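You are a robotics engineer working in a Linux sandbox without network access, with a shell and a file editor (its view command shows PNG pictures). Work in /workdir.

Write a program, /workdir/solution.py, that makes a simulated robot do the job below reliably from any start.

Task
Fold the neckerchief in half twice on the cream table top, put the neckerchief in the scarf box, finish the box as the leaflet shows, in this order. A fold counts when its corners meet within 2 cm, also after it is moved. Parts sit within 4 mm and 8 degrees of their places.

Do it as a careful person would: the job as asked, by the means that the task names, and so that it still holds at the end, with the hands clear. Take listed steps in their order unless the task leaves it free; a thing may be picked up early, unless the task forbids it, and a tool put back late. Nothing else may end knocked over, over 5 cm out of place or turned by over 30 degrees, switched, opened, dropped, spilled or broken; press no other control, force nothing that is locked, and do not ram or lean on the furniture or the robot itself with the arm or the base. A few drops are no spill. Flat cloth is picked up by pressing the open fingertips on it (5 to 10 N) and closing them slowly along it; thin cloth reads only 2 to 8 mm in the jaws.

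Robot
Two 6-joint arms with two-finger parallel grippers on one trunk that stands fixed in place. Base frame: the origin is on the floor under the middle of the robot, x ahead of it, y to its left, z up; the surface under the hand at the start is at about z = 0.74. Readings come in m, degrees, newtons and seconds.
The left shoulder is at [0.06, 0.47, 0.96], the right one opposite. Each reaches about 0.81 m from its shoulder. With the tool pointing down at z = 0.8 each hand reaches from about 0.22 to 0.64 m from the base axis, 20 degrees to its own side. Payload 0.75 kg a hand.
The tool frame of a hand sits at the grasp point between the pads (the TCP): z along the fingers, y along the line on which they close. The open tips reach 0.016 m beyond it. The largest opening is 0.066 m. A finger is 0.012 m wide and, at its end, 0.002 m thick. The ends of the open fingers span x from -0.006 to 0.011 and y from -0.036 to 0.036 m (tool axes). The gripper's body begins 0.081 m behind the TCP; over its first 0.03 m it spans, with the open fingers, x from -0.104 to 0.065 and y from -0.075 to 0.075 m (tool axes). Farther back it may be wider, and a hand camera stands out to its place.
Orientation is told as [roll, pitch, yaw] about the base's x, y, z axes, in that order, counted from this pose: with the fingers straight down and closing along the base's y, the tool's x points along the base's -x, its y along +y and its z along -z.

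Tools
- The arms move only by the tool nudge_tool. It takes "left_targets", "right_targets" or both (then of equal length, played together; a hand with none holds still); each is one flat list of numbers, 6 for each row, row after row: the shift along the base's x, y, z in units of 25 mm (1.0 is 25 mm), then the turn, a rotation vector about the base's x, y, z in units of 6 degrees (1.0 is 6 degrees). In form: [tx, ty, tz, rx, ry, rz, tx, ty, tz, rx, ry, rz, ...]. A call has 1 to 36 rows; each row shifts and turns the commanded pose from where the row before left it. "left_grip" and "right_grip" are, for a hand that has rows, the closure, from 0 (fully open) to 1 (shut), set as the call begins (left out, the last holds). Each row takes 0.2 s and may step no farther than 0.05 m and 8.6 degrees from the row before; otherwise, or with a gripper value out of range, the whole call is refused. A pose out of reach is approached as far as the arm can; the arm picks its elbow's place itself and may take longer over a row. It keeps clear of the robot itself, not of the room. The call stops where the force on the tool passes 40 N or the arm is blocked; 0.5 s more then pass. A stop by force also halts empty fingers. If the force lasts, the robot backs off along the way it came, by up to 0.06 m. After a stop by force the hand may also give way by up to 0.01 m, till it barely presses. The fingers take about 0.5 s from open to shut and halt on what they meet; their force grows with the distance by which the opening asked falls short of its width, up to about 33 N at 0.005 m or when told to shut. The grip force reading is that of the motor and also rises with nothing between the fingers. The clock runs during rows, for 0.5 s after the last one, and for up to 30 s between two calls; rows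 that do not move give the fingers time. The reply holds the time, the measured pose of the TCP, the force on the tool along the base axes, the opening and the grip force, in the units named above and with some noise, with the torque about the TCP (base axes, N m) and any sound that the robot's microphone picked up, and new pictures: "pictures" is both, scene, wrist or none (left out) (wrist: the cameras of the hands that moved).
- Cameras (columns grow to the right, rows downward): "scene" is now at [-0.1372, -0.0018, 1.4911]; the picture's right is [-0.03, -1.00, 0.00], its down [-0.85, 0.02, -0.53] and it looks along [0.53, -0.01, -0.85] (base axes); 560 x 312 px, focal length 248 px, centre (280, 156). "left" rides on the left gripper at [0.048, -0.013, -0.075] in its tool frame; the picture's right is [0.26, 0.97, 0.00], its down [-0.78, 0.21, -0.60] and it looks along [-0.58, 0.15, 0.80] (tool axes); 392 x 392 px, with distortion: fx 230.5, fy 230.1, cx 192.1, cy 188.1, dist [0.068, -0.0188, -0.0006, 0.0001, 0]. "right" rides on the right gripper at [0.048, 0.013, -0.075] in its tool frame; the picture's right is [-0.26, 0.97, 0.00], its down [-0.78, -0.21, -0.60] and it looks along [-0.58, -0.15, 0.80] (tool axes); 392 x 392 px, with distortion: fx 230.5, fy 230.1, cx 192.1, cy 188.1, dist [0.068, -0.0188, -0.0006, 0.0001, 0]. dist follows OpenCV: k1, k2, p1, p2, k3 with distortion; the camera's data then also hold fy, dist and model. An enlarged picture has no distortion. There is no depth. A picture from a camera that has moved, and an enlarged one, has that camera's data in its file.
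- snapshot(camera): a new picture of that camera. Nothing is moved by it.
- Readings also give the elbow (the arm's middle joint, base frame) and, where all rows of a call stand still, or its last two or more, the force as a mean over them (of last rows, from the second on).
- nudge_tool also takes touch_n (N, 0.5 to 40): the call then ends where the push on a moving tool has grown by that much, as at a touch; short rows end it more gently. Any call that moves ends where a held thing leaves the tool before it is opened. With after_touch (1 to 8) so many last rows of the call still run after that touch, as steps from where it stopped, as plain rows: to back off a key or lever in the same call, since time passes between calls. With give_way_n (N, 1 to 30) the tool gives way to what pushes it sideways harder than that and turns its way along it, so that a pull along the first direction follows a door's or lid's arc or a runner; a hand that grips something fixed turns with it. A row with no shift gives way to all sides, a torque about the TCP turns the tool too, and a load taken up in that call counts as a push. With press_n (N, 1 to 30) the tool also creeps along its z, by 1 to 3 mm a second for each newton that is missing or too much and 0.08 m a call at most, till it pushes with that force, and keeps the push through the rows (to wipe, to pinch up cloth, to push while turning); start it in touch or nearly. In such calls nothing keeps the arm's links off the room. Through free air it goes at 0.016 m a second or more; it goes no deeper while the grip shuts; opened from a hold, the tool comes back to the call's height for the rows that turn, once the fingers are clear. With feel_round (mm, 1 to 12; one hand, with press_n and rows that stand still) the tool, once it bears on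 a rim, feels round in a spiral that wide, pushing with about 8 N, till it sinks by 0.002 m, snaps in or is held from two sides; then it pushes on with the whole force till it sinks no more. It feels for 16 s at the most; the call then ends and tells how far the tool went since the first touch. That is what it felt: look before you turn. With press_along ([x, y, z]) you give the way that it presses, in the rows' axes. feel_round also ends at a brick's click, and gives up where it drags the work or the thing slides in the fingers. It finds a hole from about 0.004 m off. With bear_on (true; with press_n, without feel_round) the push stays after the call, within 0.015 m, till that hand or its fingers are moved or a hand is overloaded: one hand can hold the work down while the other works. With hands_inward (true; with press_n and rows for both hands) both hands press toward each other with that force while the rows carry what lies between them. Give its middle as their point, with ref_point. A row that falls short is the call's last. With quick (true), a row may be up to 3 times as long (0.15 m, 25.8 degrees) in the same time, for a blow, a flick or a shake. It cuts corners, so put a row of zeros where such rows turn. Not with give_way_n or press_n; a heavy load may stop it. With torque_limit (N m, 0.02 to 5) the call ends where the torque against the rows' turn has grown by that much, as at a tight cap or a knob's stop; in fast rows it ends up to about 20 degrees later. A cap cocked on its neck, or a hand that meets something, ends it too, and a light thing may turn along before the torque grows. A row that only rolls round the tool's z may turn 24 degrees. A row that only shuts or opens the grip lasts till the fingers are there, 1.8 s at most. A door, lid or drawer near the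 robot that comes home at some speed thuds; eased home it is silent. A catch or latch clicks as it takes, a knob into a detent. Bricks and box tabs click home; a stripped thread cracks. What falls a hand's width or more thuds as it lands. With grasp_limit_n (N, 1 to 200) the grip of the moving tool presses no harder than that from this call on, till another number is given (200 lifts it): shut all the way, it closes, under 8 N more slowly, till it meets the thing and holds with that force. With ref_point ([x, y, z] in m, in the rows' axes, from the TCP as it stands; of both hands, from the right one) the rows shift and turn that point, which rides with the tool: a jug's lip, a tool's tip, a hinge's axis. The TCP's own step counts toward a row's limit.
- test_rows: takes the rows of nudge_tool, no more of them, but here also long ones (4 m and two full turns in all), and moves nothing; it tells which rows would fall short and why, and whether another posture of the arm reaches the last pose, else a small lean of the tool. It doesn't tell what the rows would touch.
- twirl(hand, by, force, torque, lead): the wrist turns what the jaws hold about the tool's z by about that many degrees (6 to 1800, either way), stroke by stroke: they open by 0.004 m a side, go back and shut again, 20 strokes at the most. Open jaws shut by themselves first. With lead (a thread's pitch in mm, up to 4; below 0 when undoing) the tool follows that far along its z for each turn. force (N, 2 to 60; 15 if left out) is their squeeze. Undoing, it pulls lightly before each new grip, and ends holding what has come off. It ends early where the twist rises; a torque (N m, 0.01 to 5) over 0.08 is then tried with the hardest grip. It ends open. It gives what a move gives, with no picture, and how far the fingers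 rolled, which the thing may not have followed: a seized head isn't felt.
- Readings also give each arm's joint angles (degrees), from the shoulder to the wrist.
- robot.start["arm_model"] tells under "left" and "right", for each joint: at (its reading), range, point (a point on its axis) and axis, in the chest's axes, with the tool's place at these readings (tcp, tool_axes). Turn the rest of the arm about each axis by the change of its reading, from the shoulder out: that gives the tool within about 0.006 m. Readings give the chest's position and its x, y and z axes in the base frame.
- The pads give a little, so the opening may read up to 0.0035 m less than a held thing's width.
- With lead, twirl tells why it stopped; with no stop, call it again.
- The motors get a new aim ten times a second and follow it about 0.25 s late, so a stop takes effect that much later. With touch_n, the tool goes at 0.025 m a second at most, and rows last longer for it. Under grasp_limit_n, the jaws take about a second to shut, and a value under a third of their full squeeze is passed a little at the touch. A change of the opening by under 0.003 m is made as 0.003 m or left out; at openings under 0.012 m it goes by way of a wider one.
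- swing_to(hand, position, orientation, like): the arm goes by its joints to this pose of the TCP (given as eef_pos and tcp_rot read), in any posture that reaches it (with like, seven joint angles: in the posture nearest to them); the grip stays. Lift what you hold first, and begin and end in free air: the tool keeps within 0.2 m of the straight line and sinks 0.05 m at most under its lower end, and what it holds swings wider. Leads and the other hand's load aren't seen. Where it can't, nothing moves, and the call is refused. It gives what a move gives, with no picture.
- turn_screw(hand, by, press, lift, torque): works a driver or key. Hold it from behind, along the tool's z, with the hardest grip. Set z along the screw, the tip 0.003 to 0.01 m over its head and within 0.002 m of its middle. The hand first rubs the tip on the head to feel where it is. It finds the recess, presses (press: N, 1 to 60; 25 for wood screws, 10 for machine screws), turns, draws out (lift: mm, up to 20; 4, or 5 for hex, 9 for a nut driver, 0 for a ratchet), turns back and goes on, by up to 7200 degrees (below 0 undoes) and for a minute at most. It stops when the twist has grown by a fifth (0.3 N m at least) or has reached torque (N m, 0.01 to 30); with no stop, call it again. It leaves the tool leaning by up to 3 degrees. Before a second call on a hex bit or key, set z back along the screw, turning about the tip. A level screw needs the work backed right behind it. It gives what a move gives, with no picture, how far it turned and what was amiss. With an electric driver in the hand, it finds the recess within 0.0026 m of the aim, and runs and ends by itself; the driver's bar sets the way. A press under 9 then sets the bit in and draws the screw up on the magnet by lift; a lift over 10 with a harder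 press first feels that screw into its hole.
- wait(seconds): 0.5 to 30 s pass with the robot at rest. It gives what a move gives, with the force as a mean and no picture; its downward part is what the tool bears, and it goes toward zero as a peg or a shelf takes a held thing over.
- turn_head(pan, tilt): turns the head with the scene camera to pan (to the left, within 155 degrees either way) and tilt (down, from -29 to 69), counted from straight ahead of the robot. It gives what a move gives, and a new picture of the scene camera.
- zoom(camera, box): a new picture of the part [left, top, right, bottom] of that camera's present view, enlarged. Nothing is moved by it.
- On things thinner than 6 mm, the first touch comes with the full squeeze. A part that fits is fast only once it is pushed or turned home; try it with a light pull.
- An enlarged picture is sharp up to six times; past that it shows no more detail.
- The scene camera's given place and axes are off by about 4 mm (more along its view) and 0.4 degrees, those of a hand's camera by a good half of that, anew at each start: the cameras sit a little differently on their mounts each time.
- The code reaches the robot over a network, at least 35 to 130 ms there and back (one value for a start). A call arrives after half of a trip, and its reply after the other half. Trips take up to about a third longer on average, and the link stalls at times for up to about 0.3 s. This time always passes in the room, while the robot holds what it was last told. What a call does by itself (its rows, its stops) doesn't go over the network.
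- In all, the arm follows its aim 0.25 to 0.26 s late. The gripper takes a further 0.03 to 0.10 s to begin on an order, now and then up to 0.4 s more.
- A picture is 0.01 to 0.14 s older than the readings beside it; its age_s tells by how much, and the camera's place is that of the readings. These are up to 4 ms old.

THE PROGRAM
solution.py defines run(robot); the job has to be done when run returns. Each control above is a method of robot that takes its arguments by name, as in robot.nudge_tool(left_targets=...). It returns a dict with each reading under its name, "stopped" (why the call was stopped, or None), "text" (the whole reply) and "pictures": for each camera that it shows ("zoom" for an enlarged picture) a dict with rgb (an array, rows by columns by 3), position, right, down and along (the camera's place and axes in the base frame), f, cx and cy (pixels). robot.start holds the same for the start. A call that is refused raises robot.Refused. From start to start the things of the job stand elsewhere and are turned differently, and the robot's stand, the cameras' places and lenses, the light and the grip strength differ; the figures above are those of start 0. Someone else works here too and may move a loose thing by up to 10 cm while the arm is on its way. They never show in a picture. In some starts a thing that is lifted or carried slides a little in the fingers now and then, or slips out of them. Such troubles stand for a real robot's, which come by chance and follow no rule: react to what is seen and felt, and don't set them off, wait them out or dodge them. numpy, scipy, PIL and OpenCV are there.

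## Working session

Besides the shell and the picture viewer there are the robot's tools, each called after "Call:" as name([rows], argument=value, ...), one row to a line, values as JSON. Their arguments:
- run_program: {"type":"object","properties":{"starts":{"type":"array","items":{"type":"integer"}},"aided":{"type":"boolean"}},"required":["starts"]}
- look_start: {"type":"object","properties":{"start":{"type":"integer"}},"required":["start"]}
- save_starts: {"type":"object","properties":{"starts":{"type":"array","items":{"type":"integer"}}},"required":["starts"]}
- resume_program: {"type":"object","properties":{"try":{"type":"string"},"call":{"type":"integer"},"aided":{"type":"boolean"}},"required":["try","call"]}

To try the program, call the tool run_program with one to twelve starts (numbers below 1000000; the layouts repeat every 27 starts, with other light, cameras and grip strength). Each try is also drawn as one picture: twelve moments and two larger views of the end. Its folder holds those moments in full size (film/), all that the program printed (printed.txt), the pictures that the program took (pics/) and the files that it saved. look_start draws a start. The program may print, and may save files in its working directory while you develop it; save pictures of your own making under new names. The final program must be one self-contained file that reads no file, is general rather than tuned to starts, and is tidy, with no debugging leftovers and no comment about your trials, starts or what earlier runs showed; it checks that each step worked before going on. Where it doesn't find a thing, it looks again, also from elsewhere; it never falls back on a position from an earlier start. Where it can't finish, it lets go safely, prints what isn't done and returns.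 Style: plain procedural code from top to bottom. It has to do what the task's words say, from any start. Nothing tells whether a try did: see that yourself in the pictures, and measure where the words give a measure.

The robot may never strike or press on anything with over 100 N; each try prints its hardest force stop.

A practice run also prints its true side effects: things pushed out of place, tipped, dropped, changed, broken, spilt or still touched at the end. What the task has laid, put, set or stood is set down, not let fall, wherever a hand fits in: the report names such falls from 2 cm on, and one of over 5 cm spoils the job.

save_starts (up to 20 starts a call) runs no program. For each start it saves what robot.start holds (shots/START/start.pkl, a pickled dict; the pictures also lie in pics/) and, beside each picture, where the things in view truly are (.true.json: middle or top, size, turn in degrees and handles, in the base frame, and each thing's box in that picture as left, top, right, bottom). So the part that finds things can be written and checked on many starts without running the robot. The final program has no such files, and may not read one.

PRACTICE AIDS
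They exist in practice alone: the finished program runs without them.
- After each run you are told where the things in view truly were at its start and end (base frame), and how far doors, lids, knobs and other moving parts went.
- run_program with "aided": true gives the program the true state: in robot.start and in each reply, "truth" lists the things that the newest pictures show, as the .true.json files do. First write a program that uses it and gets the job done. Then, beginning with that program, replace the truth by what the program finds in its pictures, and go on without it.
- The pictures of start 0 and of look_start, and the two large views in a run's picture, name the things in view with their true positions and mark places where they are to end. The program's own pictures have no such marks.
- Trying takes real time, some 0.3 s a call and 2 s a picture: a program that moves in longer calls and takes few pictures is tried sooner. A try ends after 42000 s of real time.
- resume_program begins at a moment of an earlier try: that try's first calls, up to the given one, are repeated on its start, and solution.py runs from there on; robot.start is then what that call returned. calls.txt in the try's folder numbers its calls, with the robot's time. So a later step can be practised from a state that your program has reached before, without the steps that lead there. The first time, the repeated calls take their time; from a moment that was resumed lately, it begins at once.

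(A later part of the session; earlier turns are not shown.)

```bash
cd /workdir; cat dev/p1_core.py
```

```text
"""Folds the neckerchief twice, packs it and five small gifts into the scarf box, and puts the lid on.

All lengths are in metres in the base frame and all angles in degrees, joint angles (radians) apart.
"""
import cv2
import numpy as np
from scipy.ndimage import map_coordinates
from scipy.optimize import least_squares
from scipy.spatial import ConvexHull
from scipy.spatial.transform import Rotation

HANDS = ("left", "right")
SIDE = {"left": 1, "right": -1}
OTHER = {"left": "right", "right": "left"}
JOINTS = [0, 1, 3, 4, 5, 6]                 # the third of the seven readings is no joint
UP = np.array([0.0, 0.0, 1.0])
FINGERS_DOWN = np.diag([-1.0, 1.0, -1.0])
TIP = 0.016                                 # fingertips beyond the TCP
JAWS = 0.066                                # widest opening

W = {}                                      # the robot, its last reply and all that has been measured


class Trouble(Exception):
    """A step that cannot be finished."""


# ---------------------------------------------------------------- geometry

def unit(v):
    v = np.asarray(v, float)
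    return v / max(np.linalg.norm(v), 1e-12)


def dist(a, b):
    return float(np.linalg.norm(np.asarray(a, float) - np.asarray(b, float)))


def wrap(angle, period=360.0):
    return (angle + period / 2) % period - period / 2


def heading(angle):
    return np.array([np.cos(np.radians(angle)), np.sin(np.radians(angle))])


def bearing(v):
    return float(np.degrees(np.arctan2(v[1], v[0])))


def turn(rotvec):
    return cv2.Rodrigues(np.asarray(rotvec, float))[0]


def turn_of(matrix):
    return Rotation.from_matrix(matrix).as_rotvec()


def frame(position, rotation=None):
    T = np.eye(4)
    T[:3, 3] = position
    if rotation is not None:
        T[:3, :3] = rotation
    return T


def apply(T, points):
    return np.asarray(points, float) @ T[:3, :3].T + T[:3, 3]


def shifted(T, by):
    return frame(T[:3, 3] + by, T[:3, :3])


def above(xy, height):
    """The point that lies `height` over the table at xy."""
    return np.array([xy[0], xy[1], W["table"] + height])


def flat_frame(place, height=0.0):
    """The frame of a thing that lies level at place = (x, y, yaw)."""
    return frame(above(place, height), turn(UP * np.radians(place[2])))


def tool_pose(point, yaw, lean=0.0, toward=None, depth=TIP):
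    """The TCP pose that has the point `depth` along the fingers at `point`.

    The jaws close across the direction `yaw`; the fingers lean by `lean` toward the direction `toward`.
    """
    axis = np.append(heading((yaw if toward is None else toward) - 90), 0)
    R = turn(axis * np.radians(lean)) @ turn(UP * np.radians(yaw)) @ FINGERS_DOWN
    return frame(np.asarray(point, float) - depth * R[:, 2], R)


def between(A, B, t):
    R = turn(t * turn_of(B[:3, :3] @ A[:3, :3].T)) @ A[:3, :3]
    return frame(A[:3, 3] * (1 - t) + B[:3, 3] * t, R)


def gap(A, B):
    """The distance and the angle between two poses."""
    return dist(A[:3, 3], B[:3, 3]), float(np.degrees(np.linalg.norm(turn_of(B[:3, :3] @ A[:3, :3].T))))


# ---------------------------------------------------------------- the arms

def load_arms(start):
    chest = np.array(start["chest position"])
    for hand in HANDS:
        model = start["arm_model"][hand]
        W[hand] = {
            "at": np.radians(model["at"])[JOINTS],
            "range": np.radians(model["range"])[JOINTS],
            "axes": np.array([unit(model["axis"][j]) for j in JOINTS]),
            "points": np.array(model["point"])[JOINTS] + chest,
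            "tool": frame(model["tcp"] + chest, Rotation.from_matrix(np.array(model["tool_axes"]).T).as_matrix()),
            "offsets": np.zeros(6),         # true joint angles minus their readings
            "base": np.eye(4),              # true place of the whole arm, from its given one
            "mount": np.eye(4),             # true place of the hand's camera, from its given one
        }


def chain(hand, q):
    """The tool pose at the joint angles q, with each joint's axis and a point on it."""
    arm, T, axes, points = W[hand], np.eye(4), [], []
    for axis, point, angle in zip(arm["axes"], arm["points"], q - arm["at"]):
        axes.append(T[:3, :3] @ axis)
        points.append(apply(T, point))
        R = turn(axis * angle)
        T = T @ frame(point - R @ point, R)
    return T @ arm["tool"], np.array(axes), np.array(points)


def shoulder(hand):
    return W[hand]["points"][1]


def outward(hand, point):
    """The direction from the hand's shoulder to a point."""
    return bearing(np.asarray(point)[:2] - shoulder(hand)[:2])


def solve_arm(hand, goal, seed=None, margin=3.0):
    """True joint angles, elbow up, that give the pose; None if the arm cannot take it."""
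    goal = np.linalg.inv(W[hand]["base"]) @ goal
    if seed is None:
        waist = np.radians(outward(hand, goal[:3, 3] - 0.2 * goal[:3, 2])) * W[hand]["axes"][0][2]
        q = np.array([waist, 0.3, 1.4, 0.0, 1.2, 0.0])
        T, axes, _ = chain(hand, q)
        x = turn(np.cross(goal[:3, 2], T[:3, 2])) @ goal[:3, 0]
        q[5] = np.arctan2(np.cross(T[:3, 0], x) @ axes[5], T[:3, 0] @ x)
    else:
        q = np.array(seed)
    for _ in range(40):
        T, axes, points = chain(hand, q)
        error = np.r_[goal[:3, 3] - T[:3, 3], 0.2 * turn_of(goal[:3, :3] @ T[:3, :3].T)]
        if np.linalg.norm(error) < 2e-5:
            break
        J = np.vstack([np.cross(axes, T[:3, 3] - points).T, 0.2 * axes.T])
        step = np.linalg.solve(J.T @ J + 1e-5 * np.eye(6), J.T @ error)
        q += step * min(1.0, 0.3 / np.abs(step).max())
    else:
        return None
    if seed is None:
        q[5] = wrap(q[5], 2 * np.pi)
    low, high = W[hand]["range"].T
    room = np.radians(margin)
    if (q < low + room).any() or (q > high - room).any():
        return None
    if q[2] < np.radians(20) + room or q[2] > np.radians(155):
        return None                         # stretched or folded up
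    if margin >= 0 and (q[4] < np.radians(12) or abs(q[3]) > np.radians(100)):
        return None                         # close to a wrist flip
    return q


def reaches(hand, *poses, margin=3.0):
    """Whether the arm can pass through these poses, one after the other."""
    q = None
    for T in poses:
        q = solve_arm(hand, T, q, margin)
        if q is None:
            return False
    return True


def read_joints(hand, reply=None):
    return np.radians((reply or W["reply"])[hand + "_joint angles"])[JOINTS]


def read_pose(hand, reply=None):
    reply = reply or W["reply"]
    R = Rotation.from_euler("xyz", reply[hand + "_tcp_rot"], degrees=True).as_matrix()
    return frame(reply[hand + "_eef_pos"], R @ FINGERS_DOWN)


def correction(hand, q, errors):
    """What takes a pose as read at the joint readings q to the true one."""
    return errors["base"] @ chain(hand, q + errors["offsets"])[0] @ np.linalg.inv(chain(hand, q)[0])


def pose(hand):
    """The true pose of the TCP."""
    return correction(hand, read_joints(hand), W[hand]) @ read_pose(hand)


def tips(hand):
    return apply(pose(hand), [0, 0, TIP])


def opening(hand):
    return W["reply"][hand + "_grip_width"]


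# ---------------------------------------------------------------- moving

def nudge(rows, grips=None, **options):
    """One call of nudge_tool. rows: for each hand (n, 6) steps in metres and radians; grips: openings."""
    scale = np.array([1 / 0.025] * 3 + [np.degrees(1) / 6] * 3)
    for hand, steps in rows.items():
        options[hand + "_targets"] = (np.asarray(steps, float) * scale).ravel().tolist()
    for hand, width in (grips or {}).items():
        options[hand + "_grip"] = float(np.clip(1 - width / JAWS, 0, 1))
    W["reply"] = W["robot"].nudge_tool(**options)
    return W["reply"]


def still(hands, count=1, grips=None, **options):
    return nudge({hand: np.zeros((count, 6)) for hand in hands}, grips, **options)


def play(postures, rest=0, grips=None, **options):
    """Takes the arms through true joint angles, one set a row, and then rests for some rows."""
    rows = {}
    for hand, path in postures.items():
        poses = [chain(hand, q - W[hand]["offsets"])[0] for q in path]
        poses.insert(0, chain(hand, read_joints(hand))[0])
        poses[0][:3, 3] = read_pose(hand)[:3, 3]
        rows[hand] = [np.r_[B[:3, 3] - A[:3, 3], turn_of(B[:3, :3] @ A[:3, :3].T)] for A, B in zip(poses, poses[1:])]
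        rows[hand] += [np.zeros(6)] * rest
    count = len(next(iter(rows.values())))
    calls = -(-count // 36)
    for k, part in enumerate(np.array_split(np.arange(count), calls)):
        chosen = {key: value for key, value in options.items() if key != "pictures" or k == calls - 1}
        reply = nudge({hand: [steps[i] for i in part] for hand, steps in rows.items()}, grips, **chosen)
        if reply["stopped"]:
            break
    return reply


def posture(hand):
    return read_joints(hand) + W[hand]["offsets"]


def glide(paths, step=0.03, **options):
    """Moves each hand along straight lines through its list of poses; the hands keep time."""
    now = {hand: pose(hand) for hand in paths}
    postures = {hand: [posture(hand)] for hand in paths}
    for goals in zip(*paths.values()):
        gaps = [gap(now[hand], goal) for hand, goal in zip(paths, goals)]
        count = int(np.ceil(max(max(d / step, a / (18.0 if options.get("quick") else 7.0), 0.01) for d, a in gaps)))
        for hand, goal in zip(paths, goals):
            for i in range(1, count + 1):
                q = solve_arm(hand, between(now[hand], goal, i / count), postures[hand][-1], margin=-3.0)
                if q is None:
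                    raise Trouble(f"the {hand} arm cannot follow its path")
                postures[hand].append(q)
            now[hand] = goal
    return play({hand: path[1:] for hand, path in postures.items()}, **options)


def swing(goals, step=0.04, **options):
    """Moves the hands by their joints to these poses, never lower on the way than at the lower end."""
    ends = {}
    for hand, goal in goals.items():
        ends[hand] = solve_arm(hand, goal, margin=0.0)
        if ends[hand] is None:
            raise Trouble(f"the {hand} arm cannot reach {np.round(goal[:3, 3], 2)}")
    t = np.linspace(0, 1, 25)[:, None]
    count = 1
    for hand, end in ends.items():
        poses = [chain(hand, q)[0] for q in posture(hand) * (1 - t) + end * t]
        pace = max(max(d / step, a / 7.5) for d, a in map(gap, poses, poses[1:]))
        count = max(count, int(np.ceil(pace * 24)))
    postures = {}
    for hand, end in ends.items():
        t = np.linspace(0, 1, count + 1)[1:, None]
        floor = min(pose(hand)[2, 3], goals[hand][2, 3])
        postures[hand] = []
        for q in posture(hand) * (1 - t) + end * t:
            T = W[hand]["base"] @ chain(hand, q)[0]
            raised = solve_arm(hand, shifted(T, UP * (floor - T[2, 3])), q, -3.0) if T[2, 3] < floor else None
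            postures[hand].append(q if raised is None else raised)
    return play(postures, **options)


def settle(goals, within=0.002, tries=3, **options):
    """Corrects what sag and friction have left between the hands and their goals."""
    for _ in range(tries):
        off = [hand for hand in goals if gap(pose(hand), goals[hand])[0] > within]
        if not off:
            break
        glide({hand: [goals[hand]] for hand in off}, step=0.01, rest=1, **options)


def rest_pose(hand):
    return tool_pose(shoulder(hand) + [0.24, 0.2 * SIDE[hand], 0.06], 0)


def park(*hands, **options):
    """Takes the hands up and out to the sides, where they hide nothing from the head camera."""
    hands = [hand for hand in hands if gap(pose(hand), rest_pose(hand))[0] > 0.03]
    low = {hand: [shifted(pose(hand), UP * (W["table"] + 0.13 - tips(hand)[2]))]
           for hand in hands if tips(hand)[2] < W["table"] + 0.11}
    low = {hand: path for hand, path in low.items() if reaches(hand, pose(hand), *path, margin=-3.0)}
    if low:
        glide(low)
    if hands:
        swing({hand: rest_pose(hand) for hand in hands}, **options)


# ---------------------------------------------------------------- the cameras

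def given_frame(picture):
    axes = np.stack([picture["right"], picture["down"], picture["along"]], 1)
    return frame(picture["position"], Rotation.from_matrix(axes).as_matrix())


def view_of(picture, camera):
    """A picture together with the true place of its camera."""
    view = {"rgb": picture["rgb"], "camera": camera, "given": given_frame(picture), "dist": picture.get("dist"),
            "f": np.array([picture["f"], picture.get("fy", picture["f"])]),
            "centre": np.array([picture["cx"], picture["cy"]])}
    if camera != "scene":
        view["q"] = read_joints(camera)
        view["tool"] = pose(camera)
        view["opening"] = opening(camera)
    view["T"] = camera_frame(view, W[camera])
    return view


def camera_frame(view, errors):
    T = view["given"] @ errors["mount"]
    return T if view["camera"] == "scene" else correction(view["camera"], view["q"], errors) @ T


def distort(view, xy):
    if view["dist"] is None:
        return xy
    k1, k2, p1, p2, k3 = view["dist"]
    x, y = xy[..., 0], xy[..., 1]
    r = np.minimum(x * x + y * y, 2.5)
    gain = 1 + k1 * r + k2 * r ** 2 + k3 * r ** 3
    return np.stack([x * gain + 2 * p1 * x * y + p2 * (r + 2 * x * x),
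                     y * gain + p1 * (r + 2 * y * y) + 2 * p2 * x * y], -1)


def project(view, points, T=None):
    """Pixel coordinates of points; the middle of the first pixel is (0.5, 0.5)."""
    T = view["T"] if T is None else T
    local = (np.asarray(points, float) - T[:3, 3]) @ T[:3, :3]
    return distort(view, local[..., :2] / np.maximum(local[..., 2:], 1e-3)) * view["f"] + view["centre"]


def rays(view, pixels):
    seen = (np.asarray(pixels, float) - view["centre"]) / view["f"]
    xy = seen.copy()
    for _ in range(6):
        xy += seen - distort(view, xy)
    return np.concatenate([xy, np.ones_like(xy[..., :1])], -1) @ view["T"][:3, :3].T


def on_level(view, pixels, height):
    """Where the rays through these pixels pass at `height` over the table."""
    way, eye = rays(view, pixels), view["T"][:3, 3]
    return eye + way * ((W["table"] + height - eye[2]) / np.minimum(way[..., 2:], -1e-3))


def sample(image, pixels):
    return map_coordinates(image, [pixels[..., 1] - 0.5, pixels[..., 0] - 0.5], order=1, mode="nearest")


def in_picture(view, pixels, border=1):
    rows, columns = view["rgb"].shape[:2]
    return ((pixels > border) & (pixels < np.array([columns, rows]) - border)).all(-1)


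def look():
    W["overview"] = view_of(W["robot"].snapshot(camera="scene")["pictures"]["scene"], "scene")
    return W["overview"]


def look_at(points, border=0.02):
    """An enlarged picture from the head camera that shows these points and a border round them."""
    wide = W["overview"]
    points = np.atleast_2d(points)
    pixels = project(wide, np.vstack([points + d for d in np.vstack([np.eye(3), -np.eye(3)]) * border]))
    size = np.array(wide["rgb"].shape[1::-1])
    half = size / 2 * np.clip((np.ptp(pixels, axis=0) / size).max(), 1 / 6, 0.9)
    middle = np.clip((pixels.min(0) + pixels.max(0)) / 2, half, size - half)
    box = np.round(np.r_[middle - half, middle + half]).astype(int).tolist()
    return view_of(W["robot"].zoom(camera="scene", box=box)["pictures"]["zoom"], "scene")


def hand_view(hand):
    """The picture that came with the last reply, or a new one."""
    pictures = W["reply"]["pictures"]
    return view_of((pictures if hand in pictures else W["robot"].snapshot(camera=hand)["pictures"])[hand], hand)


def plan_of(view, low, high, height, cell):
    """The picture redrawn from above at `height` over the table: rows go with x, columns with y."""
    x, y = np.meshgrid(np.arange(low[0], high[0], cell), np.arange(low[1], high[1], cell), indexing="ij")
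    pixels = project(view, np.stack([x, y, np.full_like(x, W["table"] + height)], -1))
    where = (pixels - 0.5).astype(np.float32)
    return cv2.remap(view["rgb"], where[..., 0], where[..., 1], cv2.INTER_LINEAR), in_picture(view, pixels)


def learn_tint(view):
    """Notes the colour of the cream table top in this camera: colours are told relative to it."""
    rgb, seen = plan_of(view, (0.25, -0.6), (0.7, 0.6), 0.0, 0.005)
    colours = rgb[seen].astype(float)
    light = colours[:, 1] > 0.7 * np.percentile(colours[:, 1], 90)
    W[view["camera"]]["tint"] = np.median(colours[light], 0)


def colour(view, rgb=None, blur=0.8):
    """Redness, blueness and lightness (logarithms; the table top has zero of each)."""
    rgb = cv2.GaussianBlur((view["rgb"] if rgb is None else rgb).astype(np.float32), (0, 0), blur)
    tint = W[view["camera"]]["tint"]
    r, g, b = np.moveaxis(np.log(rgb / tint + 0.04), -1, 0) - np.log(1.04)
    return r - g, b - g, np.maximum(np.maximum(r, g), b)


def navy(view, rgb=None):
    red, blue, light = colour(view, rgb)
    return (blue - red > 0.4) & (red < 0.05) & (blue > 0.25) & (light < -0.1)
```

```bash
cd /workdir; cat dev/p8_dev.py dev/x_util.py dev/mock.py dev/build.py; cat tmp/m_carry.py; cat tmp/many.py; cat tmp/last.sh
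```

```text
# ======== development only
import pickle, base64, zlib, time
np.set_printoptions(precision=3, suppress=True, linewidth=200)
LOG = open("log.txt", "w")
CALLS = [0]
def note(*a):
    print("%.0f #%d" % (W["reply"]["time_s"], CALLS[0]), *a, file=LOG, flush=True)
class Tap:
    def __init__(self, robot): self._r = robot; self.start = robot.start; self.Refused = robot.Refused
    def __getattr__(self, name):
        def call(**kw):
            r = getattr(self._r, name)(**kw); CALLS[0] += 1
            if r.get("truth"):
                for t in r["truth"]: TRUTH[t["name"] + ("" if "centre" in t else " top")] = t
            if r.get("stopped") and "as much as was asked" not in r["stopped"] or "short" in r["text"]:
                note("!!", name, r.get("stopped"), [l for l in r["text"].split("\n") if "short" in l])
            for l in r["text"].split("\n"):
                if "sound" in l or "hear" in l: note("~~", l)
            return r
        return call
TRUTH = {}
def mark(name):
    pickle.dump(({k: v for k, v in W.items() if k != "robot" and isinstance(k, str)}, CALLS[0]), open("mark_%s.pkl" % name, "wb"))
    note("MARK", name, CALLS[0])
def dump(name, obj):
    pickle.dump((obj, {k: v for k, v in W.items() if k != "robot" and isinstance(k, str)}, dict(TRUTH)), open("%03d_%s.pkl" % (CALLS[0], name), "wb"))
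def begin(robot):
    if STATE:
        st = robot.start
        key = min(STATE, key=lambda k: abs(k[-1] - st.get("time_s", k[-1])) + (np.abs(np.array(k[:-1]) - st["left_joint angles"]).sum() if "left_joint angles" in st else 0))
        state, n = pickle.loads(zlib.decompress(base64.b64decode(STATE[key])))
        W.update(state); W["robot"] = Tap(robot); CALLS[0] = n; W["reply"]["pictures"] = {}
        if "left_eef_pos" in robot.start: W["reply"] = robot.start
        note("resumed", n, list(st)[:6]); look()
        return False
    W.update(robot=Tap(robot), reply=robot.start, table=0.74, scene={"mount": np.eye(4)})
    load_arms(robot.start)
    return True
def oc(tag=''):
    look()
    if 'neckerchief' not in TRUTH: return None
    t=TRUTH['neckerchief']; note(tag,np.array(t['own_corners']).ravel(),t['lies_open']); return np.array(t['own_corners'])
def st(tag,h):
    r=W['reply']; note(tag,tips(h),r[h+'_ft_force'],r[h+'_grip_width'],r[h+'_gripper_force'])
PEEK=[0]
def peek(tag,hands):
    if PEEK[0]:
        for h in hands: dump("peek_%s_%s"%(tag,h),hand_view(h))
def meet(tag):
    c=oc(tag)
    if c is not None:
        d=sorted((round(1000*dist(c[i],c[j])),i,j) for i in range(4) for j in range(i)); note(tag,'MEET',d[:2],'max',d[-1][0])
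    return c
OFFSET={'left':0,'right':0}
def hanging(tag):
    c=oc()
    if c is None: return
    for h in HANDS:
        t=tips(h); k=np.argsort(abs(c[:,1]-t[1]))[:2]; note(tag,h,k,[(c[i]-t)*1000 for i in sorted(k)])
OPT={}
import os
def pick(options):
    k=len(os.listdir('/workdir/runs')); note('PICK',k,options[k%len(options)]); return options[k%len(options)]
C0=[None]
def drawn(tag):
    c=oc()
    if c is not None and C0[0] is not None: note('DRAWN',tag,((c-C0[0])[:,1]*1000).round())
def zone(V, c=(.42, 0), b=.25): V.append(look_at([above(c, 0)], b))
def brief(tag,h,t0):
    r=W['reply']
    note(tag,'dt %.1f'%(r['time_s']-t0),'z %.4f'%tips(h)[2],'tilt %.1f %.1f'%tuple(np.degrees(pose(h)[2,[1,0]])),'fz',r[h+'_ft_force'][2],'w',r[h+'_grip_width'],'F',r[h+'_gripper_force'])
def crop(v): return {'rgb':cv2.resize(v['rgb'][10:290,56:336],(312,312))}
def guarded(f):
    def run(robot):
        V=[]; begin(robot)
        try: f(V)
        except Exception as e:
            import traceback; note('EXC',' | '.join(l.strip() for l in traceback.format_exc().split('\n') if '~' not in l and '^' not in l)[-420:])
        dump('x',V)
    return run
"""dry run: python3 dev/mock.py mark.pkl  (runs solution.py on an ideal kinematic robot; pictures are stale)"""
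import sys,os,pickle,glob; import numpy as np
os.makedirs('/workdir/tmp/mock',exist_ok=True); f=os.path.abspath(sys.argv[1]); os.chdir('/workdir/tmp/mock')
G={}; exec(compile(open('/workdir/solution.py').read(),'solution.py','exec'),G); W=G['W']
s,n=pickle.load(open(f,'rb')); R=G['Rotation']
def pic(v):
    T=v['given']; return dict(rgb=v['rgb'],position=T[:3,3],right=T[:3,0],down=T[:3,1],along=T[:3,2],f=v['f'][0],cx=v['centre'][0],cy=v['centre'][1])
P=pic(s['overview'])
class Mock:
    class Refused(Exception): pass
    def __init__(m): m.start=dict(s['reply'],pictures={}); m.r=m.start
    def out(m,**p): m.r=dict(m.r,stopped=None,text='',truth=None,pictures=p); return m.r
    def snapshot(m,camera): return m.out(**{camera:P})
    def zoom(m,camera,box): return m.out(zoom=P)
    def wait(m,seconds): return m.out()
    def nudge_tool(m,**k):
        r=m.r=dict(m.r)
        for h in G['HANDS']:
            if h+'_targets' not in k: continue
            rows=np.reshape(k[h+'_targets'],(-1,6)); lim=3 if k.get('quick') else 1
            assert len(rows)<=36 and np.linalg.norm(rows[:,:3],axis=1).max()<=2*lim and np.linalg.norm(rows[:,3:],axis=1).max()<=1.433*lim,('refused',np.abs(rows).max(0))
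            q=G['read_joints'](h,r); T=G['chain'](h,q)[0]; T[:3,3]=T[:3,3]; d=np.array(r[h+'_eef_pos'])-T[:3,3]; qs=[q]
            for row in rows:
                T=G['frame'](T[:3,3]+row[:3]*.025,G['turn'](np.radians(6*row[3:]))@T[:3,:3])
                for j in (0,):
                    q2=G['solve_arm'](h,W[h]['base']@T,q,-5)
                if q2 is None: print('MOCK short row',h,T[:3,3]); break
                q=q2; qs.append(q)
            jump=np.degrees(np.abs(np.diff(qs,axis=0))).max(0) if len(qs)>1 else 0
            if np.max(jump)>25 or len(sys.argv)>2 and np.max(jump)>1: print('MOCK',G['CALLS'][0],h,'rows',len(rows),'q',np.degrees(q).round(),'step',np.round(jump))
            T=G['chain'](h,q)[0]; a=list(r[h+'_joint angles'])
            for i,j in enumerate(G['JOINTS']): a[j]=float(np.degrees(q[i]))
            r[h+'_joint angles']=a; r[h+'_eef_pos']=T[:3,3]+d*0; r[h+'_tcp_rot']=R.from_matrix(T[:3,:3]@G['FINGERS_DOWN']).as_euler('xyz',degrees=True)
            if h+'_grip' in k: r[h+'_grip_width']=max(.066*(1-k[h+'_grip']),.0032)
        return m.out(**({'left':P,'right':P} if k.get('pictures') else {}))
G['MOCK']=True; G['run'](Mock()); L=open('log.txt').read()
print(L[L.index('EXC'):][-600:] if 'EXC' in L else 'ok')
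"""build.py main_file [mark.pkl] : concatenates dev/p*.py + main into solution.py"""
import sys,glob,zlib,base64,pickle
parts=sorted(glob.glob('/workdir/dev/p[1-7]*.py'))+['/workdir/dev/p8_dev.py']
src=''.join(open(p).read() for p in parts)
st={}
for f in sys.argv[2:]:
    b=open(f,'rb').read(); s,n=pickle.loads(b); print(f.split('/')[-2],'resume at call',n)
    s={k:v for k,v in s.items() if k!='overview'}; s['reply']={k:v for k,v in s['reply'].items() if k!='pictures'}
    st[tuple(s['reply']['left_joint angles'])+(s['reply']['time_s'],)]=base64.b64encode(zlib.compress(pickle.dumps((s,n)))).decode()
src+="STATE = %r\n"%st+open("/workdir/dev/x_util.py").read()+open(sys.argv[1]).read()
compile(src,'solution.py','exec')
open('/workdir/solution.py','w').write(src)
def e2(V):
    plan=see_cloth(); c=meet('start'); h='right'; W['box']=np.array([.388,-.4364,0])
    pts=plan['low']+cloth_outline(plan)[0]*plan['cell']
    (cx,cy),(a,b),ang=cv2.minAreaRect(pts.astype(np.float32)); note('rect',cx,cy,a,b,ang)
    way=wrap(ang,90)+90; n=heading(way); mid=np.array([cx,cy]); edge=mid-n*cloth_ends(plan,mid,-n); note('edge',edge,way)
    if 'MOCK' in globals(): way=95; n=heading(way); edge=np.array([.358,-.149]); mid=edge+.1*n
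    mode='scoop'
    yaw=way-90
    if mode=='plough':
        w=.045; T=tool_pose(above(edge+n*(w/2-.008),.007),yaw,10,way)
    else:
        w=.035; T=tool_pose(above(edge+n*(w/2*.707-.008),.002+w/2*.707),yaw,45,way)
        L=tool_pose(above(mid+n*.02,.006),-90,10,-90); swing({'left':shifted(L,UP*.07)},grips={'left':0.05}); come_down({'left':L},.05); still(['left'],6,press_n=4,bear_on=True)
    swing({h:shifted(T,UP*.07)},grips={h:w}); come_down({h:T},w)
    still([h],6,press_n=4,press_along=[0,0,-1]); p0=tips(h); V.append(hand_view(h))
    nudge({h:[np.r_[n*.002,0,0,0,0]]*(10 if mode=='plough' else 16)+[np.zeros(6)]*2},press_n=4,press_along=[0,0,-1]); note('moved',(tips(h)-p0)*1000); V.append(hand_view(h))
    still([h],10,{h:0},press_n=5,press_along=[0,0,-1],grasp_limit_n=8); note('shut',opening(h)); V.append(hand_view(h)); meet('shut')
    if mode!='plough': lift(['left'],.06); park('left')
    lift([h],.02); note('lifted',opening(h)); mark('held')
    box=flat_frame(W['box']); centre=apply(box,[-.03,0,0])[:2]; b=90+wrap(W['box'][2],90)
    if np.dot(centre-W['box'][:2],[1,0])>0: note('box flipped?',W['box'])
    def at(d,z,lean): return tool_pose(above(centre+heading(b)*d,z),b-90,lean,b)
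    glide({h:[at(.19,.08,40),at(.12,.08,40)]},step=.02,rest=1); V.append(look_at([above((.36,-.3),0)],.2))
    glide({h:[at(-.02,.07,40)]},step=.02,rest=1); V.append(look_at([above((.36,-.3),0)],.2)); meet('over')
    glide({h:[at(-.07,.05,30),at(-.09,.025,20)]},step=.015,rest=1); meet('in'); note('tips',tips(h),opening(h))
    still([h],3,{h:.02}); lift([h],.08); park(h); meet('boxed'); V.append(look_at([above(centre,0)],.16))

OPT.update(end=.305,pre=.008,layA=[(.235,.185,56),(.155,.165,54),(.08,.125,50),(.038,.08,46),(.018,.05,42),(.006,.03,40),(0,.016,38)],
  layB=[(.235,.185,15,.16,90),(.155,.165,10,.14,90),(.08,.125,0,.11,85),(.04,.08,-6,.075,72),(.018,.05,-10,.045,60),(.006,.03,-12,.028,55),(0,.016,-12,.018,52)])
def e1(V):
    if 'MOCK' in globals():
        spots={'left':(np.array([.44,.17]),-85,0),'right':(np.array([.44,-.19]),95,0)}; globals()['close_look']=lambda h,p,xy:xy; first_fold(None,spots); park(*HANDS)
        spots={'left':(np.array([.3,-.045]),-180,0),'right':(np.array([.47,-.045]),0,6)}
        for h in HANDS[::-1]: hover({h:spots[h]},.1)
        note(take_and_lay(spots,'left','right')); park(*HANDS); return
    park(*HANDS); plan=see_cloth(); spots=middle_spots(plan,by_edges(flat_part(plan))); note('ok',first_fold(plan,spots))
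    park(*HANDS); meet('fold1'); plan=see_cloth(); V.append(plan['view']); mark('fold1')
    edge=[e for e in by_edges(flat_part(plan)) if (3,0) in e and (3,2) in e][0]
    note('ok',second_fold(plan,edge)); park(*HANDS); meet('fold2'); V.append(see_cloth()['view']); mark('fold2')
@guarded
def run(V):
    lay_out()
    (e1 if CALLS[0]<200 else e2)(V)
import sys,re; sys.path.insert(0,'/workdir/dev')
from off import *
n=int(sys.argv[1]); pat=sys.argv[2]; ims=[]
for d in sorted(glob.glob('/workdir/runs/*'))[-n:]:
    print('==',d.split('/')[-1])
    L=open(d+'/log.txt').read()
    for l in L.split('\n'):
        if re.search(pat+'|!!|PICK|no dir',l) and not ('!!' in l and (bang:=globals().get('bang',0)+1)>4): print(re.sub(r'array|np.float64|np.int64','',re.sub(' +',' ',l))[:230])
    if 'EXC' in L: print(L[L.index('EXC'):][-500:])
    for f in sorted(glob.glob(d+'/*_x.pkl'))[-1:]:
        for v in load(f)[0]:
            im=v['rgb'].copy(); im=cv2.resize(im,(312,312),interpolation=cv2.INTER_AREA) if im.shape[0]==392 else im
            cv2.putText(im,d.split('/')[-1],(3,16),0,.5,(255,255,0),1); ims.append(im)
if ims: montage('/workdir/tmp/a.png',ims,int(sys.argv[3]) if len(sys.argv)>3 else 3,float(sys.argv[4]) if len(sys.argv)>4 else .8)
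d=$(ls -d runs/* | tail -1); cat $d/log.txt | cut -c1-${3:-220}; tail -4 $d/printed.txt; python3 tmp/show.py $d ${1:-5} ${2:-1}
```

```bash
cd /workdir; cat dev/p6_print.py; cat runs/079*/log.txt | cut -c1-260
```

```text
# ---------------------------------------------------------------- reading the neckerchief's print

CLOTH = 0.39                                # length of a side
LYING = 0.002                               # height of the cloth's upper face on the table
CELL = 0.002


def ink_of_print(u, v):
    """The print at the distances u and v from two edges: 1 is white, 0 red and -1 blue."""
    inside = np.minimum(np.minimum(u, CLOTH - u), np.minimum(v, CLOTH - v))
    i, j = np.round((u - CLOTH / 2) / 0.03), np.round((v - CLOTH / 2) / 0.03)
    off = abs(u - CLOTH / 2 - 0.03 * i) + abs(v - CLOTH / 2 - 0.03 * j)
    dots = np.where((i + j) % 2, off < 0.008, 0.6 * (off < 0.0035)) * (inside > 0.06)
    return dots + (abs(inside - 0.0172) < 0.0033) - 1.0 * (abs(inside - 0.0455) < 0.0055)


def soft_print(blur):
    """The blurred print, one cell a millimetre."""
    if ("print", blur) not in W:
        u, v = (np.mgrid[:round(CLOTH * 1000), :round(CLOTH * 1000)] + 0.5) / 1000
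        W["print", blur] = cv2.GaussianBlur(ink_of_print(u, v).astype(np.float32), (0, 0), blur * 1000)
    return W["print", blur]


def cloth_plan(view, low, high, height=LYING, cell=CELL):
    """The inks that a picture shows between two corners of the table, redrawn from above."""
    fine, seen = plan_of(view, low, np.asarray(high) + 1e-6, height, cell / 2)
    red, blue, light = colour(view, fine, 0.5)
    if view["camera"] != "scene":           # the black fingers hide what is behind them
        seen &= cv2.dilate(((light < -1.1) & (red < 0.3) & (blue < 0.3)).astype(np.uint8), np.ones((5, 5))) == 0
    ink = np.clip((0.8 - red) / 0.6, 0, 1) * np.clip((0.28 - blue) / 0.08, -1, 1)
    rows, columns = np.array(ink.shape) // 2 * 2
    ink, red, seen = (cv2.resize(part[:rows, :columns].astype(np.float32), (columns // 2, rows // 2), interpolation=cv2.INTER_AREA)
                      for part in (ink * seen, cloth_red(view, fine) & seen, seen))
    return {"ink": ink, "red": red > 0.5, "seen": seen > 0.9, "low": np.asarray(low) + cell / 4, "cell": cell}


def plan_at(plan, points, blur):
    """The blurred ink at these points of the table, and how well they are seen."""
    if blur not in plan:
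        plan[blur] = [cv2.GaussianBlur(plan[part].astype(np.float32), (0, 0), blur / plan["cell"]) for part in ("ink", "seen")]
    return [map_coordinates(part, ((points - plan["low"]) / plan["cell"]).T, order=1) for part in plan[blur]]


def print_misses(plan, sheet, uv, blur):
    """How the plan differs from the print at the cloth points uv, laid out by sheet = (corner, way of u, way of v)."""
    ink, seen = plan_at(plan, on_sheet(sheet, uv), blur)
    due = map_coordinates(soft_print(blur + 0.0003), uv.T * 1000 - 0.5, order=1, mode="nearest")
    return (ink - seen * due) / max(np.linalg.norm(seen * due), 1e-3) + (seen.mean() < 0.4) / np.sqrt(len(uv))


def on_sheet(sheet, uv):
    return sheet[0] + np.asarray(uv, float) @ sheet[1:]


def patch(u_range, v_range):
    return np.mgrid[u_range[0]:u_range[1]:0.0025, v_range[0]:v_range[1]:0.0025].reshape(2, -1).T


def fit_print(plan, sheet, uv, blurs=(0.003, 0.0015)):
    """Shifts, turns and shears the sheet till its print matches the plan at uv; gives it with what is left over."""
    middle = uv.mean(0)

    def laid(x):
        ways = np.array([heading(x[2]) * x[4], heading(x[3]) * x[5]])
        return np.vstack([x[:2] - middle @ ways, ways])
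    x = np.r_[on_sheet(sheet, middle), bearing(sheet[1]), bearing(sheet[2]), 1.0, 1.0]
    for blur in blurs:
        x = least_squares(lambda x: np.r_[print_misses(plan, laid(x), uv, blur), 2.0 * (x[4:] - 1)], x,
                          x_scale=[1e-3, 1e-3, 1.0, 1.0, 0.02, 0.02], max_nfev=12).x
    return laid(x), float((print_misses(plan, laid(x), uv, blurs[-1]) ** 2).sum())


CORNER_PATCH = patch((0.006, 0.085), (0.006, 0.085))


def find_corners(plan, limit=0.5):
    """The cloth's corners that lie flat and in sight, clearest first: (sheet, how badly the print matches)."""
    ink = cv2.GaussianBlur(plan["ink"], (0, 0), 0.002 / plan["cell"])
    reach = int(0.1 / plan["cell"])
    grid = np.stack(np.mgrid[-reach:reach + 1, -reach:reach + 1], -1) * plan["cell"]
    halves = {1: [], -1: []}
    for angle in range(0, 360, 6):
        for side, misses in halves.items():
            u, v = grid @ heading(angle), grid @ heading(angle + 90 * side)
            used = ((v > 0.005) & (v < np.minimum(u, 0.062)) & (u < 0.085)).astype(np.float32)
            due = used * map_coordinates(soft_print(0.0023), [u * 1000, v * 1000], order=1, mode="nearest")
            misses.append(1 + (cv2.filter2D(ink * ink, -1, used) - 2 * cv2.filter2D(ink, -1, due)) / (due ** 2).sum())
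    first, second = np.array(halves[1]), np.array(halves[-1])
    both = np.array([first + np.roll(second, -k, 0) + 0.02 * abs(k - 15) for k in range(12, 19)])
    best = both.min((0, 1)) / 2
    fits = []
    while best.min() < limit + 0.25 and len(fits) < 8:
        i, j = np.unravel_index(best.argmin(), best.shape)
        k, angle = np.unravel_index(both[:, :, i, j].argmin(), both.shape[:2])
        sheet = np.array([plan["low"] + plan["cell"] * np.array([i, j]), heading(6 * angle), heading(6 * (angle + 12 + k))])
        fits.append(fit_print(plan, sheet, CORNER_PATCH))
        cv2.circle(best, (int(j), int(i)), int(0.035 / plan["cell"]), 9.0, -1)
    corners = []
    for sheet, miss in sorted(fits, key=lambda fit: fit[1]):
        if miss < limit and abs(sheet[1] @ sheet[2]) < 0.42 and all(dist(sheet[0], other[0]) > 0.025 for other, _ in corners):
            corners.append((sheet, miss))
    return corners


NODES = np.linspace(0.03, CLOTH - 0.03, 7)  # the print is followed from node to node


def node_patch(node):
    return patch(*np.clip(NODES[list(node), None] + [-0.045, 0.045], [0.006, 0.08], [CLOTH - 0.08, CLOTH - 0.006]))


def follow_print(plan, corner):
    """How the cloth lies as far as its print can be followed from a corner: a sheet for each node (i, j)."""
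    sheets, waiting, tried = {}, [(0.0, (0, 0), corner)], []
    while waiting:
        waiting.sort(key=lambda entry: -entry[0])
        _, node, guess = waiting.pop()
        if node in sheets or tried.count(node) > 1:
            continue
        tried.append(node)
        sheet, miss = fit_print(plan, guess, node_patch(node), (0.004, 0.002))
        uv = NODES[list(node)]
        if miss < 0.3 and dist(on_sheet(sheet, uv), on_sheet(guess, uv)) < 0.01 and abs(sheet[1] @ sheet[2]) < 0.45:
            sheets[node] = sheet
            waiting += [(miss, (node[0] + i, node[1] + j), sheet) for i, j in ((1, 0), (0, 1), (-1, 0), (0, -1))
                        if 0 <= node[0] + i < len(NODES) and 0 <= node[1] + j < len(NODES)]
    return sheets


def flat_part(plan):
    """The largest part of the cloth that can be followed from one of its corners."""
    best = {}
    for corner, _ in find_corners(plan, 0.4):
        if all(dist(on_sheet(sheet, NODES[list(node)]), corner[0]) > 0.06 for node, sheet in best.items()):
            best = max(best, follow_print(plan, corner), key=len)
    return best


def by_edges(sheets):
    """The same sheets four times, told from each edge in turn; the next edge begins where this one ends."""
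    edges = [sheets]
    for _ in range(3):
        edges.append({(j, len(NODES) - 1 - i): np.array([on_sheet(sheet, (CLOTH, 0)), sheet[2], -sheet[1]])
                      for (i, j), sheet in edges[-1].items()})
    return edges


def cloth_middle():
    """The y on which the cloth is spread: between box and lid, and as nearly ahead of the robot as can be."""
    return W["cloth middle"]


def see_cloth():
    """The plan of the table's middle, from the head camera."""
    low, high = np.array([0.2, cloth_middle() - 0.3]), np.array([0.68, cloth_middle() + 0.3])
    view = look_at([above((x, y), 0.0) for x in (low[0] + 0.02, high[0]) for y in (low[1], high[1])], 0.0)
    plan = cloth_plan(view, low, high)
    plan["view"] = view  # DEV
    return plan


def cloth_outline(plan):
    """The outline of the largest piece of cloth in the plan, as cells and as a filled mask."""
    filled = np.zeros(plan["red"].shape, np.uint8)
    closed = cv2.morphologyEx(plan["red"].astype(np.uint8), cv2.MORPH_CLOSE, np.ones((5, 5)))
    outlines = cv2.findContours(closed, cv2.RETR_EXTERNAL, cv2.CHAIN_APPROX_NONE)[0]
    if not outlines or max(map(cv2.contourArea, outlines)) * plan["cell"] ** 2 < 0.002:
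        raise Trouble("the neckerchief is not in sight")
    outline = max(outlines, key=cv2.contourArea)
    return outline[:, 0, ::-1], cv2.drawContours(filled, [outline], -1, 1, -1)


def edge_spots(plan, way):
    """Places where the white stripe runs along the cloth's outline, farthest in this way first: (xy, way of the stripe)."""
    filled = cloth_outline(plan)[1]
    depth = cv2.distanceTransform(filled, cv2.DIST_L2, 5) * plan["cell"]
    cells = np.argwhere((depth > 0.011) & (depth < 0.021))
    white = np.maximum(plan["ink"], 0) * (depth > 0.004)
    steps = np.linspace(-0.022, 0.022, 12)[:, None] / plan["cell"]
    ways = COMPASS[:18]
    lines = [np.moveaxis(cells[:, None] + steps * along, -1, 0) for along in ways]
    stripe = np.array([map_coordinates(white, line, order=1).mean(1) for line in lines])
    on_cloth = np.array([np.minimum(map_coordinates(depth, line, order=1).min(1) / 0.006, 1) for line in lines])
    scores = 0.05 * np.minimum(stripe / 0.6, 1) + 0.03 * on_cloth + cells @ way * plan["cell"]
    spots = []
    for k in np.argsort(-scores.max(0)):
        xy = plan["low"] + cells[k] * plan["cell"]
        if len(spots) < 8 and all(dist(xy, other) > 0.03 for other, _ in spots):
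            spots.append((xy, ways[scores[:, k].argmax()]))
    return spots
322 #173 resumed 173 ['stopped', 'text', 'time_s', 'left_eef_pos', 'left_tcp_rot', 'left_ft_force']
322 #177  [ 0.45   0.153  0.743  0.455  0.152  0.744  0.451 -0.24   0.741  0.45  -0.232  0.741] 0.51
322 #177 middle [ 0.    -3.501 -3.789 -4.5    1.078]
322 #177 rim [ 0.455 -0.045] spine [ 0.261 -0.042] [[ 0.45   0.153  0.743]
 [ 0.455  0.152  0.744]
 [ 0.451 -0.24   0.741]
 [ 0.45  -0.232  0.741]]
337 #185 down [array([ 0.468, -1.409,  3.824])]
340 #187 pressed [array([ 1.422, -4.164, -0.375])]
348 #192 moved [-6.058 -3.319 -0.029] 0.0183
348 #193  [ 0.444  0.149  0.743  0.446  0.138  0.744  0.451 -0.235  0.742  0.451 -0.234  0.741] 0.49
348 #193 DRAWN pulled [ -6.  -4.  -9. -14.   0.   5.   1.  -2.]
352 #197  [ 0.447  0.15   0.744  0.448  0.138  0.745  0.437 -0.222  0.742  0.437 -0.23   0.741] 0.49
352 #197 DRAWN left [ -3.  -3.  -7. -14. -14.  18. -13.   2.]
358 #200 MARK exposed 200
364 #207 down [array([2.146, 0.364, 4.658])]
368 #209 pressed [array([3.389, 1.335, 2.176])]
374 #211 pinched [('right', 0.0022)]
374 #213  [ 0.465  0.135  0.743  0.465  0.123  0.743  0.457 -0.204  0.742  0.459 -0.213  0.741] 0.48
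374 #213 DRAWN closed [ 15. -18.  10. -29.   6.  36.   9.  19.]
386 #222 down [array([ 2.362, -0.663,  5.194])]
389 #224 pressed [array([ 2.636, -1.746,  0.45 ])]
395 #225 stuck [0.0084]
397 #226 pinched [('left', 0.0032)]
398 #227 lifted [0.0021, 0.0021]
398 #228  [ 0.457  0.129  0.743  0.457  0.116  0.743  0.428 -0.209  0.742  0.428 -0.216  0.741] 0.44
398 #228 DRAWN lifted [  7. -24.   2. -36. -23.  31. -22.  16.]
398 #228 EXC ark('fold2') | File "solution.py", line 1896, in second_hang | if not sideways(near, far, length, [(way, 0.12, 0, 0.12, 5), (way, 0.22, 0, 0.22, 25), (0.235, 0.22, 10, 0.22, 60)], rest=4): | File "solution.py", line 1889, in sideways | glide(paths
```

```bash
cd /workdir; ls runs | tr '\n' ' '; for r in 033 034 062; do echo == $r; cut -c1-200 runs/${r}*/log.txt | head -40; done; ls runs/034*/ runs/033*/
```

```text
002_start1 004_start1 005_start1 006_start1 007_start1 008_start1 008_start55 009_start1003 009_start2005 009_start3009 009_start4020 010_start1 011_start1 011_start20 011_start21 011_start3 012_start1 013_start1 014_start1 015_start1 016_start1 017_start1 018_start1 019_start1 020_start1 021_start1 022_start1 023_start1 024_start1 025_start1 026_start1 027_start1 028_start1 029_start1 030_start1 031_start1 032_start1 033_start1 034_start1 035_start1 036_start1 037_start12 037_start15 037_start21 037_start25 037_start3 037_start8 038_start3 039_start3 040_start3 041_start3 042_start3 043_start3 044_start3 045_start0 045_start12 045_start16 045_start23 045_start4 045_start9 046_start12 046_start19 046_start23 046_start4 046_start5 046_start9 047_start19 048_start4 049_start19 050_start4 051_start19 052_start19 053_start19 054_start19 055_start19 056_start19 057_start19 058_start19 059_start19 060_start19 061_start19 062_start19 063_start19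 064_start19 065_start19 066_start19 067_start19 068_start19 069_start19 070_start19 071_start19 072_start19 073_start19 074_start19 075_start19 076_start19 077_start19 078_start19 079_start19 == 033
313 #163  [ 0.263  0.163  0.741  0.314  0.124  0.741  0.269 -0.229  0.741  0.262 -0.222  0.741] 0.49
325 #168 level dt 2.2 z 0.7428 tilt 7.7 0.1 fz 6.0 w 0.0404 F 0.3
325 #168 MARK down 168
327 #169 step dt 2.3 z 0.7429 tilt 7.5 -0.2 fz 5.6 w 0.0406 F 1.0
327 #169 moved [ 0.005 -0.003  0.   ]
330 #170 step dt 2.7 z 0.7430 tilt 7.6 -0.9 fz 6.2 w 0.0401 F 0.8
330 #170 moved [ 0.017 -0.005  0.   ]
332 #171 step dt 2.5 z 0.7428 tilt 7.4 -0.9 fz 5.0 w 0.0399 F 0.6
332 #171 moved [ 0.027 -0.005 -0.   ]
332 #172 pushed [ 0.263  0.163  0.741  0.314  0.124  0.741  0.269 -0.229  0.741  0.262 -0.222  0.741] 0.49
334 #173 level dt 4.1 z 0.7409 tilt 1.8 -0.8 fz 7.8 w 0.0393 F 0.0
339 #174 shut dt 5.0 z 0.7413 tilt 2.3 -1.8 fz 9.0 w 0.0116 F 8.5
339 #175 pinched [ 0.256  0.142  0.741  0.313  0.116  0.741  0.268 -0.226  0.741  0.26  -0.215  0.741] 0.45
341 #176 up [ 0.306 -0.024  0.764] [0.2, 1.2, -4.5] 0.0029 7.9
341 #177 up [ 0.255  0.152  0.741  0.312  0.121  0.741  0.263 -0.217  0.741  0.255 -0.201  0.741] 0.45
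== 034
313 #163  [ 0.263  0.163  0.741  0.314  0.124  0.741  0.269 -0.229  0.741  0.262 -0.222  0.741] 0.49
324 #168 down dt 1.8 z 0.7430 tilt 8.2 -0.9 fz 10.7 w 0.0404 F 0.4
328 #169 push dt 4.0 z 0.7430 tilt 7.7 -1.0 fz 6.8 w 0.0405 F 1.3
328 #169 moved [ 0.017 -0.001 -0.   ]
334 #170 shut dt 5.2 z 0.7418 tilt 8.3 -1.1 fz 7.4 w 0.012 F 5.1
334 #170 moved [ 0.022 -0.002 -0.001]
334 #171 ploughed [ 0.261  0.161  0.741  0.313  0.123  0.741  0.269 -0.229  0.741  0.261 -0.22   0.741] 0.47
334 #171 MARK ploughed 171
347 #178 press dt 2.2 z 0.7412 tilt 0.2 -0.2 fz 9.5 w 0.0455 F 0.8
348 #179 level dt 3.7 z 0.7412 tilt 0.2 -0.3 fz 8.8 w 0.0454 F 0.4
354 #180 shut dt 5.6 z 0.7413 tilt 0.5 -0.5 fz 10.1 w 0.005 F 9.5
355 #181 up [ 0.44  -0.025  0.741] [10.3, 12.1, 4.3] 0.0037 6.5
355 #182 pinched [ 0.282  0.161  0.741  0.324  0.116  0.741  0.295 -0.229  0.741  0.287 -0.221  0.742] 0.46
355 #182 MARK pinched 182
355 #182 [ 0.297 -0.034  0.742] [ 0.44  -0.025  0.741]
360 #184 hang [0.263 0.112 0.815 0.301 0.088 0.817 0.279 0.093 0.786 0.273 0.093 0.81 ] 0.09
360 #185 l [0.299 0.101 0.969] [5.3, -9.5, 1.0] 0.0027 6.7
360 #185 r [0.441 0.098 0.973] [-9.7, -15.8, -3.6] 0.0033 8.3
360 #185 MARK hang 185
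365 #187 laid [ 0.263  0.023  0.741  0.283 -0.008  0.741  0.254 -0.012  0.743  0.248 -0.044  0.741] 0.26
365 #187 MARK laid 187
378 #193 fold2 [ 0.266  0.02   0.741  0.286 -0.011  0.741  0.254 -0.015  0.744  0.247 -0.046  0.741] 0.27
378 #194 MARK fold2 194
== 062
321 #169 resumed 169 ['stopped', 'text', 'time_s', 'left_eef_pos', 'left_tcp_rot', 'left_ft_force']
321 #171 PICK 82 {'depth': 0, 'scoop': (0.04, 0.02, 8, 0.008), 'pinch': (0.045, 7)}
321 #172 middle [0.    0.46  0.486 0.337 1.249]
330 #174 close look left [-6.901 -1.039] 0.12
338 #181 down [array([-0.703,  0.265,  2.422])]
343 #184 pushed [ 8.65  -5.525  0.042]
349 #186 scooped [19.89  -6.878 -1.552] 0.0022
349 #188 scooped [ 0.292  0.152  0.741  0.295  0.152  0.741  0.279 -0.225  0.741  0.271 -0.218  0.741] 0.48
349 #188 MARK scooped 188
355 #190 close look right [-7.588 -0.106] 0.01
362 #197 down [array([ 0.117, -0.456,  2.52 ])]
364 #198 pressed [array([1.579, 1.741, 2.633])]
371 #201 pinched [('right', array([2.784, 5.535, 2.427]), 0.0029)]
373 #203 lifted [0.0029]
373 #204 lifted [ 0.311  0.151  0.741  0.312  0.152  0.741  0.305 -0.227  0.741  0.297 -0.221  0.741] 0.46
373 #204 bar 0.1534502725795027 0.1534502725795027
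378 #205 hangB [array([0.267, 0.118, 0.946]), array([0.417, 0.12 , 0.942])] [0.0021, 0.0028] [np.float64(1.1757649575683196), np.float64(43.42375143493948)]
378 #206 hangB [0.228 0.152 0.799 0.38  0.171 0.741 0.36  0.123 0.741 0.245 0.114 0.794] 0.12
378 #206 MARK hangB 206
381 #208 laid2 [ 0.208  0.008  0.741  0.394  0.137  0.741  0.376  0.11   0.741  0.208 -0.029  0.742] 0.31
381 #208 laid2 MEET [(32, 2, 1), (37, 3, 0)] max 249
381 #208 MARK laid2 208
385 #210 ok True
393 #213 fold2 [ 0.214  0.012  0.741  0.395  0.13   0.741  0.379  0.106  0.741  0.209 -0.029  0.742] 0.33
393 #213 fold2 MEET [(29, 2, 1), (41, 3, 0)] max 245
393 #214 MARK fold2 214
runs/033_start1/:
178_x.pkl
calls.txt
film
film.png
log.txt
mark_down.pkl
pics
printed.txt
solution.py

runs/034_start1/:
194_x.pkl
calls.txt
film
film.png
log.txt
mark_fold2.pkl
mark_hang.pkl
mark_laid.pkl
mark_pinched.pkl
mark_ploughed.pkl
pics
printed.txt
solution.py
```

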